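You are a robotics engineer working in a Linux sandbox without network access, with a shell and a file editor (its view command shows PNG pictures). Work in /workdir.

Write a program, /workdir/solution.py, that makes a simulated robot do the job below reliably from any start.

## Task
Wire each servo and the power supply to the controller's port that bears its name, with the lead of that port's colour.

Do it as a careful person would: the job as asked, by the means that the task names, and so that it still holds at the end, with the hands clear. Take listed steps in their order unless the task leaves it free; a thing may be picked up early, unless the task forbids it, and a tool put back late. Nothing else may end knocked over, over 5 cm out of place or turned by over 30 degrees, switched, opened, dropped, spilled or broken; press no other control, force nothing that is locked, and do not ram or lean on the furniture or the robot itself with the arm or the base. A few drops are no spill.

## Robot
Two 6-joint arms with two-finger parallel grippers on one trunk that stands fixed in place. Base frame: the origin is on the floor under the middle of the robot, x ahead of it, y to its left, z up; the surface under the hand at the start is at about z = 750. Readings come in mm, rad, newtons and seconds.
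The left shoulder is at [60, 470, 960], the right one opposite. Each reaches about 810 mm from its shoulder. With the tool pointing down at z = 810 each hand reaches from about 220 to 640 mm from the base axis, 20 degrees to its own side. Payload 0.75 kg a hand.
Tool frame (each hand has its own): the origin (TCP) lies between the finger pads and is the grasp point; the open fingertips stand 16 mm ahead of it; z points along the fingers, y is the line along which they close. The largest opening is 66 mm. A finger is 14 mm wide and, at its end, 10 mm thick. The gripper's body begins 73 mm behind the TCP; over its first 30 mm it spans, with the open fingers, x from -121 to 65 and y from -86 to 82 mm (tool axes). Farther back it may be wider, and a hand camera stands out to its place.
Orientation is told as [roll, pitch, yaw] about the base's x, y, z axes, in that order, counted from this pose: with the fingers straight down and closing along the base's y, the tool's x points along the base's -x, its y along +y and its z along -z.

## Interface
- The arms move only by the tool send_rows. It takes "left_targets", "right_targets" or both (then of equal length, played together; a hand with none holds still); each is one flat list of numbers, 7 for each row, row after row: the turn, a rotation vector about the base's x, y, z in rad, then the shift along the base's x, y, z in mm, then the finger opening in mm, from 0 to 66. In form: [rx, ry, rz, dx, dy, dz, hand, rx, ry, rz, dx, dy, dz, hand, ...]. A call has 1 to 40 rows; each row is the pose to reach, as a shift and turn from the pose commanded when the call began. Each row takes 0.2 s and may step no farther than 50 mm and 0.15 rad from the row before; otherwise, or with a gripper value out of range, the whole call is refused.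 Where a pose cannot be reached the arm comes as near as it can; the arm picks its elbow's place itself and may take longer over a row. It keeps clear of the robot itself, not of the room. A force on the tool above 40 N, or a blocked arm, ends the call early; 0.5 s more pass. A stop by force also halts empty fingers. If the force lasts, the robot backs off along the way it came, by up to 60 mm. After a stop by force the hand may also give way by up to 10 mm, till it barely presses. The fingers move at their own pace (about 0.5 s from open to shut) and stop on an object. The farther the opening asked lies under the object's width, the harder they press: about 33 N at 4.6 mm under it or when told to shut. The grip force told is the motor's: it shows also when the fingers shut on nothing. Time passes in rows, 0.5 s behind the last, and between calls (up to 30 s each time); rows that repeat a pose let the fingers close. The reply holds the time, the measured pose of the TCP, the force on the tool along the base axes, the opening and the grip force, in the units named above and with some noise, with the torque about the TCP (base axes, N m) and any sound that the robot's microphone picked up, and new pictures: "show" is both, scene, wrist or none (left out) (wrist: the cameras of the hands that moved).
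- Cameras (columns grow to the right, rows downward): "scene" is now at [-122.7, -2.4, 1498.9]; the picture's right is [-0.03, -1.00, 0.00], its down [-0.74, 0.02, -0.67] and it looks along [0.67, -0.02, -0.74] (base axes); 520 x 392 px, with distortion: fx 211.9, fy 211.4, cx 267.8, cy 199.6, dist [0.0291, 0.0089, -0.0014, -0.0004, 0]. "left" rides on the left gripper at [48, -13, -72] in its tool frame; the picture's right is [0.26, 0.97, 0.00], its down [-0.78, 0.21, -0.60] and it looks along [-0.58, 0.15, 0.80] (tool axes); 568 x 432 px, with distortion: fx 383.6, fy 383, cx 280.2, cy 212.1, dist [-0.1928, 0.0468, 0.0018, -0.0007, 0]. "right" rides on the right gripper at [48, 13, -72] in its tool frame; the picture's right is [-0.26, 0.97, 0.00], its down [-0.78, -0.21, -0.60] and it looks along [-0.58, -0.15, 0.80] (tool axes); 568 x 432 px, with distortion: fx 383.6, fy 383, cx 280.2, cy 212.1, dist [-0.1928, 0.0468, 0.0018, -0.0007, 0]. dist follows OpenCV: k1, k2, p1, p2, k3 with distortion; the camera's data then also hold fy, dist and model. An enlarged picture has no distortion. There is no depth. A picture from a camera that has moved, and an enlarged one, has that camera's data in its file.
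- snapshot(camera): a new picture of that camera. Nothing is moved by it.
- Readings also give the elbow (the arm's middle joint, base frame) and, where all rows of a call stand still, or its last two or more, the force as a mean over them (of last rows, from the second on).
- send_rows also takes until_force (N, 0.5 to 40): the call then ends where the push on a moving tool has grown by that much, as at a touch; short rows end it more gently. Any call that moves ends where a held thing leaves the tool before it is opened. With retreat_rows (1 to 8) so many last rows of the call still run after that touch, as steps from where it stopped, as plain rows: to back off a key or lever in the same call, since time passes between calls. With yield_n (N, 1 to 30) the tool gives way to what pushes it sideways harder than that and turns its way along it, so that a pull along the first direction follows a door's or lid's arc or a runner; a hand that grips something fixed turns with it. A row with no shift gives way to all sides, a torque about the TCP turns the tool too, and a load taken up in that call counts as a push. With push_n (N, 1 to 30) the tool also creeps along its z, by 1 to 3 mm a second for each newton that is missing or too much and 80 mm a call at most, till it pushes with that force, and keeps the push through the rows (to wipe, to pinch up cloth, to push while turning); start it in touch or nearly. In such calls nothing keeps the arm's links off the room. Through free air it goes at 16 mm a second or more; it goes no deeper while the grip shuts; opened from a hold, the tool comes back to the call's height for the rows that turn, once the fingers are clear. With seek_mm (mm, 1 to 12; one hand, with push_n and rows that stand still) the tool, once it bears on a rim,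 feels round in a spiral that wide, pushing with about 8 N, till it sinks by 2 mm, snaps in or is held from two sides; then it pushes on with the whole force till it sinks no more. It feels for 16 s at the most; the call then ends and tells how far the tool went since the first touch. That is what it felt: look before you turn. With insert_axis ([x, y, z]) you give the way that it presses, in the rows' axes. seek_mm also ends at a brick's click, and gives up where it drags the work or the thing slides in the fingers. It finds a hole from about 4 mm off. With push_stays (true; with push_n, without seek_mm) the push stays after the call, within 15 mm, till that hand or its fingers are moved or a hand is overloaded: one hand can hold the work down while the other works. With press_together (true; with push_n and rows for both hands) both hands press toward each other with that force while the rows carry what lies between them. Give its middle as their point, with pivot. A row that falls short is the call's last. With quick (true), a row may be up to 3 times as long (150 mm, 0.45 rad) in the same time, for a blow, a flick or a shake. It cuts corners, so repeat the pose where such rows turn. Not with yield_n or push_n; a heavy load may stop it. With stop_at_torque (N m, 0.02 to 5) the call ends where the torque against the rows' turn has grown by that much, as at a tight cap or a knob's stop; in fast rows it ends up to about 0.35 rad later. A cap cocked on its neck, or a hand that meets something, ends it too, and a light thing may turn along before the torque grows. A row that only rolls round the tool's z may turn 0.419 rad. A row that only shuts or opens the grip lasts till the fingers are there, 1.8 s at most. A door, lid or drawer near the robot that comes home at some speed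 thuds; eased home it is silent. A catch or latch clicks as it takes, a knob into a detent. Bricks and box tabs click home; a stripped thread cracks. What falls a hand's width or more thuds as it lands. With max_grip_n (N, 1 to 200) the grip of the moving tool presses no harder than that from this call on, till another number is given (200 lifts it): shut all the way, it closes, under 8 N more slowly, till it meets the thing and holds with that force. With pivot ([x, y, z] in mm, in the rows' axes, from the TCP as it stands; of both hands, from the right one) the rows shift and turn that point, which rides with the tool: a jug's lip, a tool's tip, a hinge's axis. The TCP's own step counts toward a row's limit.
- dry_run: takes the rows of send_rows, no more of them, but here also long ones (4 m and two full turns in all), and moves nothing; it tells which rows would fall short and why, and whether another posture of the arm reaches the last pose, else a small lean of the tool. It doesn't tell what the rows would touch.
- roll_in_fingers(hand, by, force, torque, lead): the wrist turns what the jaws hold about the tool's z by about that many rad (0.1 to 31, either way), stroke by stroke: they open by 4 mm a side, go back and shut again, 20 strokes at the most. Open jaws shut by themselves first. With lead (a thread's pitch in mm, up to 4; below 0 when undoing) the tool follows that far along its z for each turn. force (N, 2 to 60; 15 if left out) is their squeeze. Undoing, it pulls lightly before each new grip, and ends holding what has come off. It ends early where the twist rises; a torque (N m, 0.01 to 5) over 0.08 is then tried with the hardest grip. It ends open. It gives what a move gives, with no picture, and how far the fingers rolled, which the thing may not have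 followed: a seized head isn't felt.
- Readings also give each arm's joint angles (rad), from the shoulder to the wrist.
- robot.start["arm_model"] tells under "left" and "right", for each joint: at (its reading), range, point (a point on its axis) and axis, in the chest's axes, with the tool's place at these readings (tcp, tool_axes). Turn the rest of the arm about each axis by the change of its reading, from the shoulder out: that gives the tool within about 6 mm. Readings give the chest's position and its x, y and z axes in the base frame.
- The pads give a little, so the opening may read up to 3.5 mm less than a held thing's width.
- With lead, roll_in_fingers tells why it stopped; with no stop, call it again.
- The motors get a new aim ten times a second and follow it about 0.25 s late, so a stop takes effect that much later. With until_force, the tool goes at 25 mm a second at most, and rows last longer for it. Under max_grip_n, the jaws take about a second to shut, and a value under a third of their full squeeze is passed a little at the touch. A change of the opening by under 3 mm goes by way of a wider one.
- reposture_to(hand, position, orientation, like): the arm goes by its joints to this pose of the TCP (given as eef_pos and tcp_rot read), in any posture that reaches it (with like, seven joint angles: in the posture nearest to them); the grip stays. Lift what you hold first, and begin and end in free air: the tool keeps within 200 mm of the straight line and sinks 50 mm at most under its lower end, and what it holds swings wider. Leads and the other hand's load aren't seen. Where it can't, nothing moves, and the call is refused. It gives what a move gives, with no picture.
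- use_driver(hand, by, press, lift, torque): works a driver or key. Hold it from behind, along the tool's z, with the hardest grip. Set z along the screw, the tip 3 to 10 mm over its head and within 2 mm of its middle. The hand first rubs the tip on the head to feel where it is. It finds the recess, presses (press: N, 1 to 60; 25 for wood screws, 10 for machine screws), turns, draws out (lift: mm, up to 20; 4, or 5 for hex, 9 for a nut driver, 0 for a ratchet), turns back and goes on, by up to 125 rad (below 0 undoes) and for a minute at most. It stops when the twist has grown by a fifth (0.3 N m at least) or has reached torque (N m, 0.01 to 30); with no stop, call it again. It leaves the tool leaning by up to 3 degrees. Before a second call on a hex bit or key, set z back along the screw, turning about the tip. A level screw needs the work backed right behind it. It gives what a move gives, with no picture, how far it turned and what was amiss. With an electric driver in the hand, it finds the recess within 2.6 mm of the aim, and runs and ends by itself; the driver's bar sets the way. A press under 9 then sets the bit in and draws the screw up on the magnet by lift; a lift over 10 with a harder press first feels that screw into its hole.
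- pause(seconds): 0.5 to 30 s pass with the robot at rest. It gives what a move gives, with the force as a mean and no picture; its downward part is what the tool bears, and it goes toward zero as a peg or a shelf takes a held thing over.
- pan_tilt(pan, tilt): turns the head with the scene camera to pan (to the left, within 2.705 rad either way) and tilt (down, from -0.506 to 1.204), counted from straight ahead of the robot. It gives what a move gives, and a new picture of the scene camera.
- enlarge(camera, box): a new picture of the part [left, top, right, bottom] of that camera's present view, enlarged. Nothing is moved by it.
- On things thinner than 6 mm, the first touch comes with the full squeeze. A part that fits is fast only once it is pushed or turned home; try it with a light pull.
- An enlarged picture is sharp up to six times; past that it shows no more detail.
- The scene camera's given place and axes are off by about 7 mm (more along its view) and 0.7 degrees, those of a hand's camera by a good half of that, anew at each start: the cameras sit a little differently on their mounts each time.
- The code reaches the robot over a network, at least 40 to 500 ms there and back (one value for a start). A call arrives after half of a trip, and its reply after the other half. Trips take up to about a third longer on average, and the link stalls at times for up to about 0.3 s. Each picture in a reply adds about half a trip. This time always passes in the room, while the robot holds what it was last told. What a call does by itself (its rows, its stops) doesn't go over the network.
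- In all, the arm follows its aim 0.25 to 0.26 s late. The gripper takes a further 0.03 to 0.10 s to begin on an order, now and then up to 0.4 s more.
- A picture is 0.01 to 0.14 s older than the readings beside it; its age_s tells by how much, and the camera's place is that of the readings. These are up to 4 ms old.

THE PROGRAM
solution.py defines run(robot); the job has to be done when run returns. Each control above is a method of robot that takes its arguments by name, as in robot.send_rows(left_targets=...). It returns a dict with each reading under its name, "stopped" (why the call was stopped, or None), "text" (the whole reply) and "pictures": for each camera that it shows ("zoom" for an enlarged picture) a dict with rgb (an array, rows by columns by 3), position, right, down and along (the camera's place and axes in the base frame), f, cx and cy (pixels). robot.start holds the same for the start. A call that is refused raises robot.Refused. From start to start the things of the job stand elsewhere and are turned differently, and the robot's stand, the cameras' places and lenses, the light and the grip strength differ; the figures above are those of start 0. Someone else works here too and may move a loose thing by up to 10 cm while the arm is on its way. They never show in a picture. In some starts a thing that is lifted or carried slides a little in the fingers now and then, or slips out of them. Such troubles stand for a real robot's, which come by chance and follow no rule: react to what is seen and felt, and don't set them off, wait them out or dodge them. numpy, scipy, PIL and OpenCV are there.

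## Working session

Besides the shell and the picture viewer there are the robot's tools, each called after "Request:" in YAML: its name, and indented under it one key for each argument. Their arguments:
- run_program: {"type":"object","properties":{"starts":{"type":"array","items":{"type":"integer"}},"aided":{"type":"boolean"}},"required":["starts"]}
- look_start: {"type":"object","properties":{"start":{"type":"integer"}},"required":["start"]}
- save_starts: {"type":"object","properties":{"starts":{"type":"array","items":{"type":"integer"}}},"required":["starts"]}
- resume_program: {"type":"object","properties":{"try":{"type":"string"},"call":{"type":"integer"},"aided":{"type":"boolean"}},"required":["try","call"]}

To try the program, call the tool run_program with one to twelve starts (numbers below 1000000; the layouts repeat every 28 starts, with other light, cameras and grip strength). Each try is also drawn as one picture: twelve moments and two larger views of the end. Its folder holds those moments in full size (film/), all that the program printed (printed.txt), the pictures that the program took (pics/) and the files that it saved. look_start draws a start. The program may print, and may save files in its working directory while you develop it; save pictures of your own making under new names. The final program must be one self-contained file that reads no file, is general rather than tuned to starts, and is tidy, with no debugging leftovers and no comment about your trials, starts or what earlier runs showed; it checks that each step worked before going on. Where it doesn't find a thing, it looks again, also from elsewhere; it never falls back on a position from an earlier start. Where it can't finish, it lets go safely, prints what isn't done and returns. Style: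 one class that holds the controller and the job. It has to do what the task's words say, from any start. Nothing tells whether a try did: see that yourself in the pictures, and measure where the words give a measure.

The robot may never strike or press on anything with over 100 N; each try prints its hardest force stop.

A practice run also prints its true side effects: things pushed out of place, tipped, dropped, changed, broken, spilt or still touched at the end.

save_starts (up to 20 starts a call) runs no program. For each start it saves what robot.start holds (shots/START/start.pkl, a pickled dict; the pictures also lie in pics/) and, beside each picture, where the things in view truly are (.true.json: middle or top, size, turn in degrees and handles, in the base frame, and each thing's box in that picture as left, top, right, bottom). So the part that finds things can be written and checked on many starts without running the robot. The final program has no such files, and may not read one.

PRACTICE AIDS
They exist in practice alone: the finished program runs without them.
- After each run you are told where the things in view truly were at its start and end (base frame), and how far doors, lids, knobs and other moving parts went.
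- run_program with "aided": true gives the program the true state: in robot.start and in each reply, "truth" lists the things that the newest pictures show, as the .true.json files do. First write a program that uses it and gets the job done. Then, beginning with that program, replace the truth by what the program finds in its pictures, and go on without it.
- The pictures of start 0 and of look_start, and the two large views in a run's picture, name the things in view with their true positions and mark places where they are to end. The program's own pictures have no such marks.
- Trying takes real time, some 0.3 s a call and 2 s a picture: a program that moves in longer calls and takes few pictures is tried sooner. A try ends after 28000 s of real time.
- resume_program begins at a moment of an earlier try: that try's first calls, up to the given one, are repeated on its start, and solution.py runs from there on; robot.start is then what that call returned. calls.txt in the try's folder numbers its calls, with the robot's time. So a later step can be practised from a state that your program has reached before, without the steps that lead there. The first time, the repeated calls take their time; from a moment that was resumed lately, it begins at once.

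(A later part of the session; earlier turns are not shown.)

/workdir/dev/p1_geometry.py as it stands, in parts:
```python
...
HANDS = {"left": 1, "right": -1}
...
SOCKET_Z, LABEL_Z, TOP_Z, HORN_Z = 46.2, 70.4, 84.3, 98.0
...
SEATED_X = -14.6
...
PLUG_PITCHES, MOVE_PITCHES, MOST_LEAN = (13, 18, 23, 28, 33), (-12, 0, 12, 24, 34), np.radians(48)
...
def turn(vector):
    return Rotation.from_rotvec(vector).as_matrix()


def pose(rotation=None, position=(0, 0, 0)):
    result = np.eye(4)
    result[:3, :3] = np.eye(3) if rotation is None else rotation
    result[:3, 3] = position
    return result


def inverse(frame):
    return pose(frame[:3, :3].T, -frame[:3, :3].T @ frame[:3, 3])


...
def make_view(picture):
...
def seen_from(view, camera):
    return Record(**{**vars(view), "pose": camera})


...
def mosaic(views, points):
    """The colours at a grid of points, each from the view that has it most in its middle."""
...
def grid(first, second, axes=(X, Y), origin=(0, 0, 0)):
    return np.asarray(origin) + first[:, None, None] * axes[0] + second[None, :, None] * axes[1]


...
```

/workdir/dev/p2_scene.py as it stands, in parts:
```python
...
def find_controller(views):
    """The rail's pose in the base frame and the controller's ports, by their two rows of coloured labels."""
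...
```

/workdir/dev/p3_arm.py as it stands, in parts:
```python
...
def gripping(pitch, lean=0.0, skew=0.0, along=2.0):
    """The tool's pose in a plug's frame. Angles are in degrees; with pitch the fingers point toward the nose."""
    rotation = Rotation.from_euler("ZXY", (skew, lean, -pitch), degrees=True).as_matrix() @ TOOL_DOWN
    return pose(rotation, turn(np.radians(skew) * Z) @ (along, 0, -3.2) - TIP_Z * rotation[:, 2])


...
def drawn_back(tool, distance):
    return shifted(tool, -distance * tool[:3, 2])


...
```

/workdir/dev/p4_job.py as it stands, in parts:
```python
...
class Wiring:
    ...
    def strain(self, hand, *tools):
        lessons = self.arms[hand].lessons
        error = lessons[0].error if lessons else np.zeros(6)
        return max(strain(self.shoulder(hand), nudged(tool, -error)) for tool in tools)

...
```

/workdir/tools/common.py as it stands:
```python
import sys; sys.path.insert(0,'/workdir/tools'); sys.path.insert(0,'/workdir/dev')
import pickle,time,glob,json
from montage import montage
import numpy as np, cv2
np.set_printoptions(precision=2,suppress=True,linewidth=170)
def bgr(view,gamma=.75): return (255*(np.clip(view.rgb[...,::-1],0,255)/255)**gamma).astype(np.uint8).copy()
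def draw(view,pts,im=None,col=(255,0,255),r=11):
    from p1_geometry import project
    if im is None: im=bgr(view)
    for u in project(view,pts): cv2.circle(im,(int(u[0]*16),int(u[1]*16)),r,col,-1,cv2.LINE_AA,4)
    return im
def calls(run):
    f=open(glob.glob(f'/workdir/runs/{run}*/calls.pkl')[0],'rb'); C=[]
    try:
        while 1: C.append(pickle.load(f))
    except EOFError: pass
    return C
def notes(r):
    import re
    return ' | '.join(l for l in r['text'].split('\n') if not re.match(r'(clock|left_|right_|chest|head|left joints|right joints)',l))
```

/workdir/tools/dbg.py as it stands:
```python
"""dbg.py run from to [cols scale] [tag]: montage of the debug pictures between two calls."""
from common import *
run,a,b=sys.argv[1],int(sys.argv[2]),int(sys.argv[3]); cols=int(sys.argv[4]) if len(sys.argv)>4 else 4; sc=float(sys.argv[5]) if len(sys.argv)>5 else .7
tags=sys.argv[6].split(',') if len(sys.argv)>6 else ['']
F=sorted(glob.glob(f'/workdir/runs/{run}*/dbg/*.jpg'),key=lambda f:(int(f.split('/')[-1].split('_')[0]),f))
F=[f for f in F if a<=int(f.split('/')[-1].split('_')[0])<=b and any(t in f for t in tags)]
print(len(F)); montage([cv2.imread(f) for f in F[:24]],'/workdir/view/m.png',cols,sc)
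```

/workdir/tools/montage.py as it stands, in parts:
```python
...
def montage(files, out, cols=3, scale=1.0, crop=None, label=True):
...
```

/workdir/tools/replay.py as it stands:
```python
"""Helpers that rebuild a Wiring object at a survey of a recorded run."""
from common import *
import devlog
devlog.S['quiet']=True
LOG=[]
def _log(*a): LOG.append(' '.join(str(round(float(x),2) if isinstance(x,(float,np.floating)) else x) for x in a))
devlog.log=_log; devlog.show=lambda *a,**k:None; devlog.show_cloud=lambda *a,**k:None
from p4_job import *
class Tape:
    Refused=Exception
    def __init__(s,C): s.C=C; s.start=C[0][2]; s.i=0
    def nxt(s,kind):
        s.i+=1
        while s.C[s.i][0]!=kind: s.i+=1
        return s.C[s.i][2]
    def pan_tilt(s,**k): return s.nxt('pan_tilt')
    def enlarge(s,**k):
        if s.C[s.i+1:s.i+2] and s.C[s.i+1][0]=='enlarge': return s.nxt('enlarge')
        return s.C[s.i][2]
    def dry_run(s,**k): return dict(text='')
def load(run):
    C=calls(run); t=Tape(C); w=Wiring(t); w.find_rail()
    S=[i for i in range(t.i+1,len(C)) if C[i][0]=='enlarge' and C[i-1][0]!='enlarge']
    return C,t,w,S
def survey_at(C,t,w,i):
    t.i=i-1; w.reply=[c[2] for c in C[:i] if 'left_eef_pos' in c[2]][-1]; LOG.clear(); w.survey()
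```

View /workdir/view/m.png

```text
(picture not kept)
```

```bash
cd /workdir/tools && cat > t19.py <<'E'
from common import *
import devlog; devlog.log=lambda *a:None
from p4_job import *
from collections import defaultdict
lay=defaultdict(list)
for n in range(28):
    st=pickle.load(open(f'/workdir/shots/{n}/start.pkl','rb'))
    r,_=find_controller([make_view(st['pictures']['scene'])]); fx=min((423.6,473.6,523.6),key=lambda x:abs(x-r[0,3])); fy=min((-90,-40,10,60,110),key=lambda y:abs(y-r[1,3]))
    lay[fx,fy].append(n)
SH={h:np.add(st['arm_model'][h]['point'][1],st['chest position']) for h in HANDS}
for (fx,fy),ns in sorted(lay.items()):
    sh={h:SH[h]-(fx,fy,750) for h in HANDS}
    def pit(h,y): return min([p for p in PLUG_PITCHES if strain(sh[h],pose(None,(SEATED_X,y,SOCKET_Z))@gripping(p))<1],default=0)
    def far(h,x,hd,p,sk=0):
        ys=[y for y in range(-600,1100,10) if all(strain(sh[h],drawn_back(pose(turn(np.radians(hd)*Z),(x,y,6.5))@gripping(p,0,sk),d))<1 for d in (0,58))]
        return (min(ys),max(ys)) if ys else (0,0)
    print(int(fx),fy,ns,'L pitch for 63,21,-21,-63:',[pit('left',y) for y in (63,21,-21,-63)],'R',[pit('right',y) for y in (63,21,-21,-63)],
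      '| R max y hd-90/-45/0:',[far('right',-110,hd,18)[1] for hd in (-90,-45,0)],'L hd90',far('left',-110,90,12),'L hd-90',far('left',-110,-90,18))
E
python3 t19.py
```

```text
423 -40 [4] L pitch for 63,21,-21,-63: [13, 13, 33, 0] R [13, 13, 13, 13] | R max y hd-90/-45/0: [10, 60, 120] L hd90 (40, 1080) L hd-90 (-80, 950)
423 10 [0] L pitch for 63,21,-21,-63: [13, 13, 13, 28] R [0, 13, 13, 13] | R max y hd-90/-45/0: [-40, 10, 70] L hd90 (-10, 1030) L hd-90 (-130, 900)
423 60 [2, 18, 22, 25] L pitch for 63,21,-21,-63: [13, 13, 13, 13] R [0, 0, 18, 13] | R max y hd-90/-45/0: [-90, -40, 20] L hd90 (-60, 980) L hd-90 (-180, 850)
423 110 [14, 16] L pitch for 63,21,-21,-63: [13, 13, 13, 13] R [0, 0, 0, 23] | R max y hd-90/-45/0: [-140, -90, -30] L hd90 (-110, 930) L hd-90 (-230, 800)
473 -40 [5, 17] L pitch for 63,21,-21,-63: [13, 23, 0, 0] R [23, 13, 13, 13] | R max y hd-90/-45/0: [-20, 40, 100] L hd90 (70, 1050) L hd-90 (-50, 920)
473 10 [13, 19, 27] L pitch for 63,21,-21,-63: [13, 13, 18, 0] R [0, 28, 13, 13] | R max y hd-90/-45/0: [-70, -10, 50] L hd90 (20, 1000) L hd-90 (-100, 870)
473 60 [6] L pitch for 63,21,-21,-63: [13, 13, 13, 18] R [0, 0, 33, 13] | R max y hd-90/-45/0: [-120, -60, 0] L hd90 (-30, 950) L hd-90 (-150, 820)
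473 110 [11, 20] L pitch for 63,21,-21,-63: [13, 13, 13, 13] R [0, 0, 0, 0] | R max y hd-90/-45/0: [-170, -110, -50] L hd90 (-80, 900) L hd-90 (-200, 770)
523 -90 [12] L pitch for 63,21,-21,-63: [0, 0, 0, 0] R [23, 13, 13, 13] | R max y hd-90/-45/0: [0, 60, 130] L hd90 (160, 1070) L hd-90 (30, 940)
523 -40 [3, 8, 21] L pitch for 63,21,-21,-63: [23, 0, 0, 0] R [0, 23, 13, 13] | R max y hd-90/-45/0: [-50, 10, 80] L hd90 (110, 1020) L hd-90 (-20, 890)
523 10 [10, 15, 24] L pitch for 63,21,-21,-63: [13, 18, 33, 0] R [0, 0, 28, 13] | R max y hd-90/-45/0: [-100, -40, 30] L hd90 (60, 970) L hd-90 (-70, 840)
523 60 [1] L pitch for 63,21,-21,-63: [13, 13, 18, 33] R [0, 0, 0, 28] | R max y hd-90/-45/0: [-150, -90, -20] L hd90 (10, 920) L hd-90 (-120, 790)
523 110 [7, 9, 23, 26] L pitch for 63,21,-21,-63: [13, 13, 13, 13] R [0, 0, 0, 0] | R max y hd-90/-45/0: [-200, -140, -70] L hd90 (-40, 870) L hd-90 (-170, 740)
```

```bash
cd /workdir/tools && cat > t20.py <<'E'
from replay import *
ims=[]
for run in ('017_start2325','017_start3430','017_start288','017_start2698','017_start3803','017_start3064'):
    C,t,w,S=load(run); i=S[0]
    views=[]
    for k in range(3):
        v=make_view(C[i+k][2]['pictures']['zoom']); views.append(seen_from(v,inverse(w.rail)@w.head@v.pose))
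    ims.append(bgr(Record(rgb=mosaic(views,grid(np.arange(0,-200,-.8),np.arange(340,-340,-.8),origin=3*Z))),1))
montage(ims,'/workdir/view/m1.png',2,1)
ims=[cv2.imread(f'/workdir/shots/{n}/pics/000_scene.png') for n in (12,4,3)]
a=cv2.imread('/workdir/view/m1.png'); b=np.hstack(ims); b=cv2.resize(b,(a.shape[1],b.shape[0]*a.shape[1]//b.shape[1]))
cv2.imwrite('/workdir/view/m.png',np.vstack([a,b]))
E
python3 t20.py
```

```text
(no output)
```

View /workdir/view/m.png

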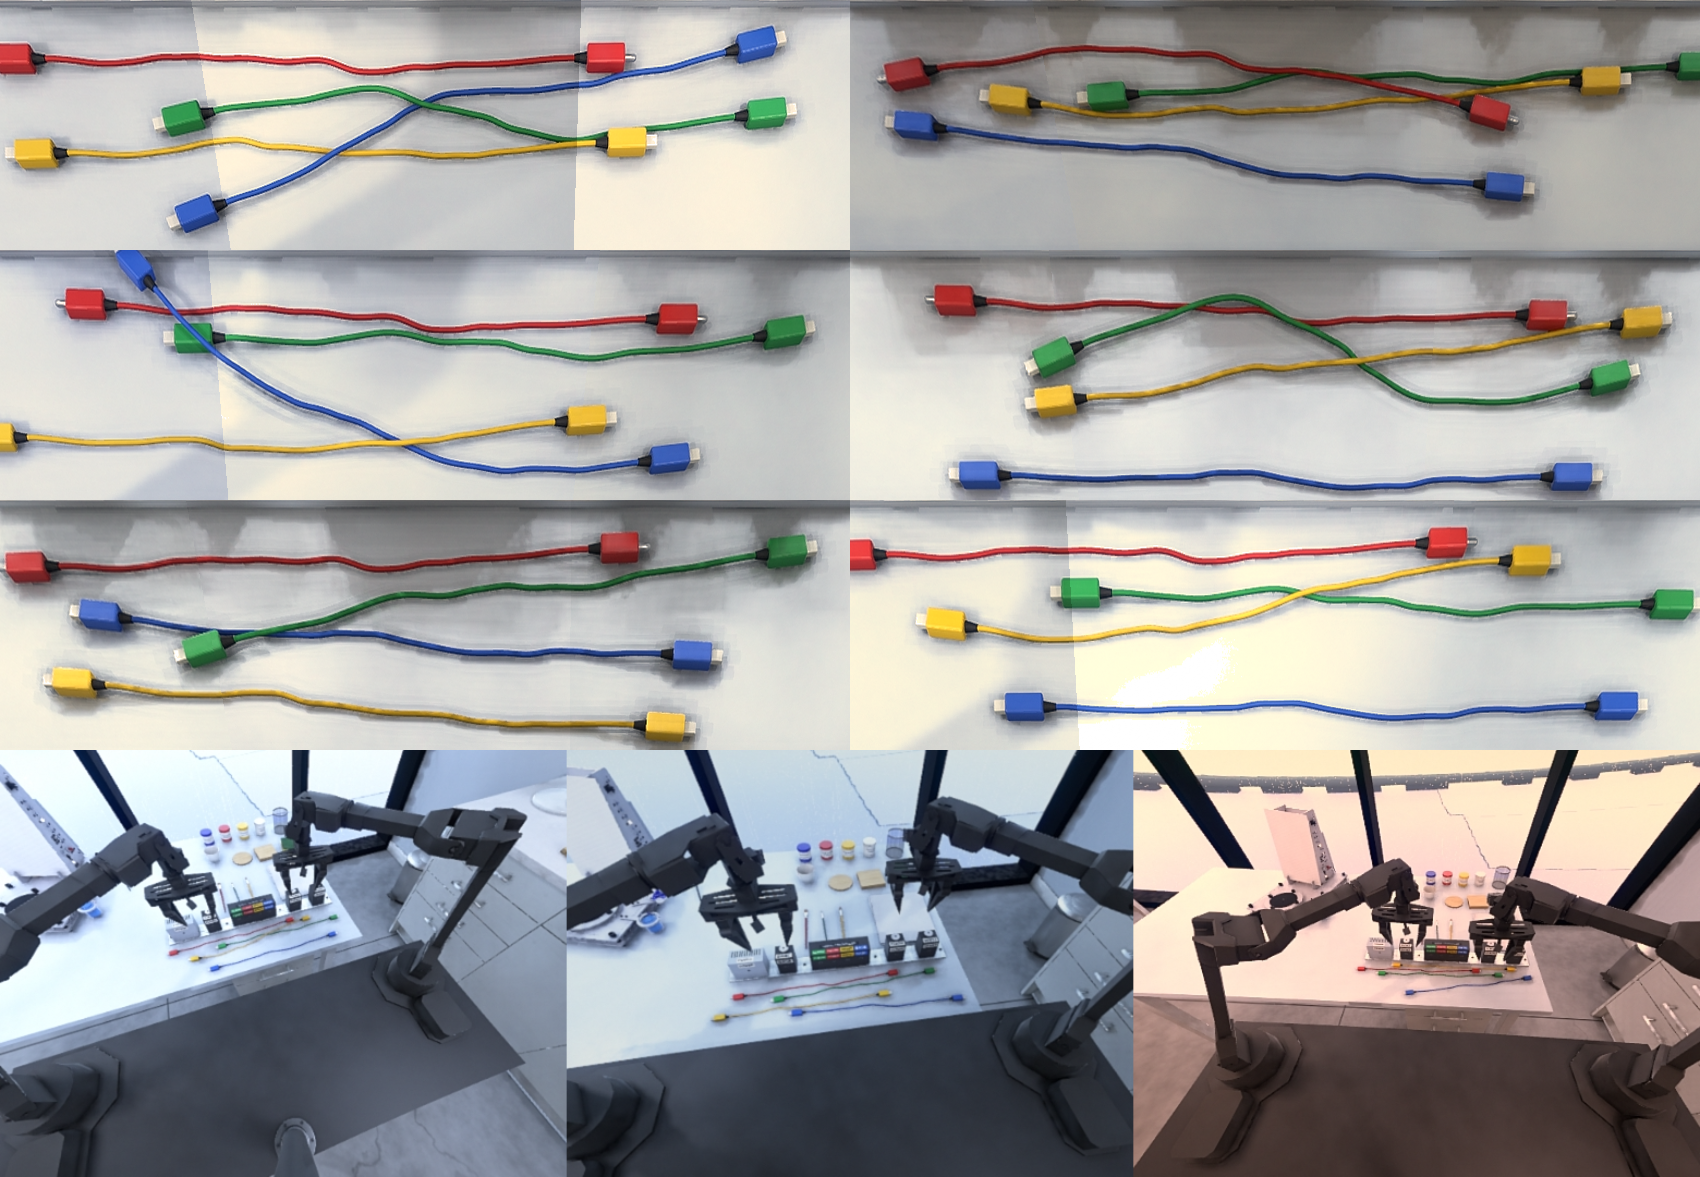

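```bash
cd /workdir/tools && grep -E "learn|fingers|go right" ../runs/017_start877/out.txt | cut -c1-150 | head -16; grep -E "learn|fingers" ../runs/017_start3803/out.txt | cut -c1-150 | head -16;  python3 dbg.py 017_start877 30 70 4 0.7 learn,fingers; cp ../view/m.png ../view/m1.png;  python3 dbg.py 017_start3803 30 66 4 0.7 learn,fingers; python3 -c "
import cv2,numpy as np
cv2.imwrite('/workdir/view/m.png',np.vstack([cv2.imread('/workdir/view/m1.png')[:605],cv2.imread('/workdir/view/m.png')[:605]]))"
```

```text
[14] fingers left [ 45.6 -11.6 -73.3] 133 0.81
[17]   learn left 482 1.0 [ 3.2 -0.4 -2.9 19.4 -1.3 -1.6] sd [ 3.7  3.5  3.  20.1 23.4 32.5] True
[20]   learn left 751 0.97 [-0.3  1.  -0.6  2.5  0.6 -1.1] sd [1.1 1.2 1.1 5.3 5.2 3.8] True
[23]   learn left 158 1.0 [-0.1  0.1 -0.1  0.1 -1.5 -0.7] sd [0.5 0.6 0.5 3.7 2.  2.5] True
[26]   learn left 194 1.0 [ 0.3 -0.1  0.2  1.6 -2.9  0.4] sd [0.8 0.9 0.6 3.7 3.4 1.9] True
[28]    go right [-105. -200.  125.] n 0 miss [0.7 0.4 0.1 1.5 4.4 3. ] F [-6.5, -7.6, -0.1]
[34] fingers right [ 46.5  18.9 -77.6] 125 0.76
[35]    go right [ -74.5 -140.   128.4] n 0 miss [ 0.4 -0.5 -0.1  0.5  1.9  2. ] F [-5.6, -7.6, 0.3]
[37]   learn right 139 0.45 [ 2.1  0.8  2.2 11.  -4.2  6.9] sd [ 4.2  3.3  2.9 21.2 23.2 39.3] False
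[39]    go right [-105. -260.  125.] n 1 miss [ 0.1 -0.1  0.2  0.9 -0.9  1. ] F [4.3, 4.1, -3.3]
[45] fingers right [ 46.6  18.8 -77.4] 153 0.93
[47]    go right [ -74.5 -140.   128.4] n 1 miss [-0.2  0.6 -0.1 -0.3 -0.4 -2.2] F [-2.0, -1.1, 0.8]
[49]   learn right 158 0.41 [ 2.3  0.7  2.2 10.5 -4.5  6.9] sd [ 4.2  3.3  2.9 21.2 23.2 39.5] False
[50]    go right [-105. -320.  125.] n 0 miss [ 0.8 -0.6  0.2  1.1 -1.8  7.7] F [6.1, 4.4, -2.1]
[56] fingers right [ 46.8  18.8 -77.9] 143 0.87
[57]    go right [ -74.5 -140.   128.4] n 0 miss [-0.2  0.4 -0.2 -1.   1.8 -4.2] F [-5.5, -7.2, 0.1]
[14] fingers left [ 43.6 -10.7 -70.6] 119 0.73
[17]   learn left 449 1.0 [-0.8 -2.7 -2.2 -4.3 -8.3  3.1] sd [ 3.7  3.4  3.  20.  23.3 30.8] True
[20]   learn left 717 0.93 [ 1.3 -0.2  0.9  0.1  5.2 -1.9] sd [1.2 1.2 1.1 5.4 5.5 3.4] True
[23]   learn left 105 0.67 [ 0.1  0.  -0.1 -1.4  0.8  0.9] sd [0.5 0.6 0.5 3.8 2.2 2.4] True
[26]   learn left 186 0.99 [ 0.4 -0.2 -0.   1.4 -0.1 -0. ] sd [0.8 0.9 0.6 3.8 3.4 1.9] True
[34] fingers right [ 44.4  13.  -76. ] 129 0.79
[37]   learn right 50 0.27 [ -4.7  -2.3   2.1  79.1 -43.7  -5.5] sd [ 4.3  3.2  2.9 21.5 22.9 40.3] False
[44] fingers right [ 46.1  10.6 -83.7] 38 0.23
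[51] fingers right [ 44.5  13.2 -76.2] 146 0.89
[54]   learn right 76 0.24 [ -3.9  -3.4   4.4  53.  -40.1  19.9] sd [ 4.3  3.2  2.9 21.5 22.9 40.5] False
[61] fingers right [ 44.6  13.5 -76.3] 118 0.72
[64]   learn right 65 0.2 [ -0.6  -2.1   0.2  50.3 -42.1  28.5] sd [ 4.3  3.2  2.9 21.5 23.  40.4] False
[71] fingers right [ 44.5  13.3 -76. ] 164 1.0
[74]   learn right 293 1.0 [-1.5 -3.3  4.4 -2.9 15.4  1. ] sd [ 4.3  3.3  2.9 21.5 23.  40.4] True
[78]   learn right 740 0.91 [-0.7 -0.6 -0.1  1.8 -3.7 -1.3] sd [1.  1.2 0.9 5.  4.7 3.1] True
[81]   learn right 209 1.0 [-0.1  0.1  0.1 -1.1 -0.2 -0.5] sd [0.5 0.7 0.5 2.9 1.7 2.7] True
8
7
```

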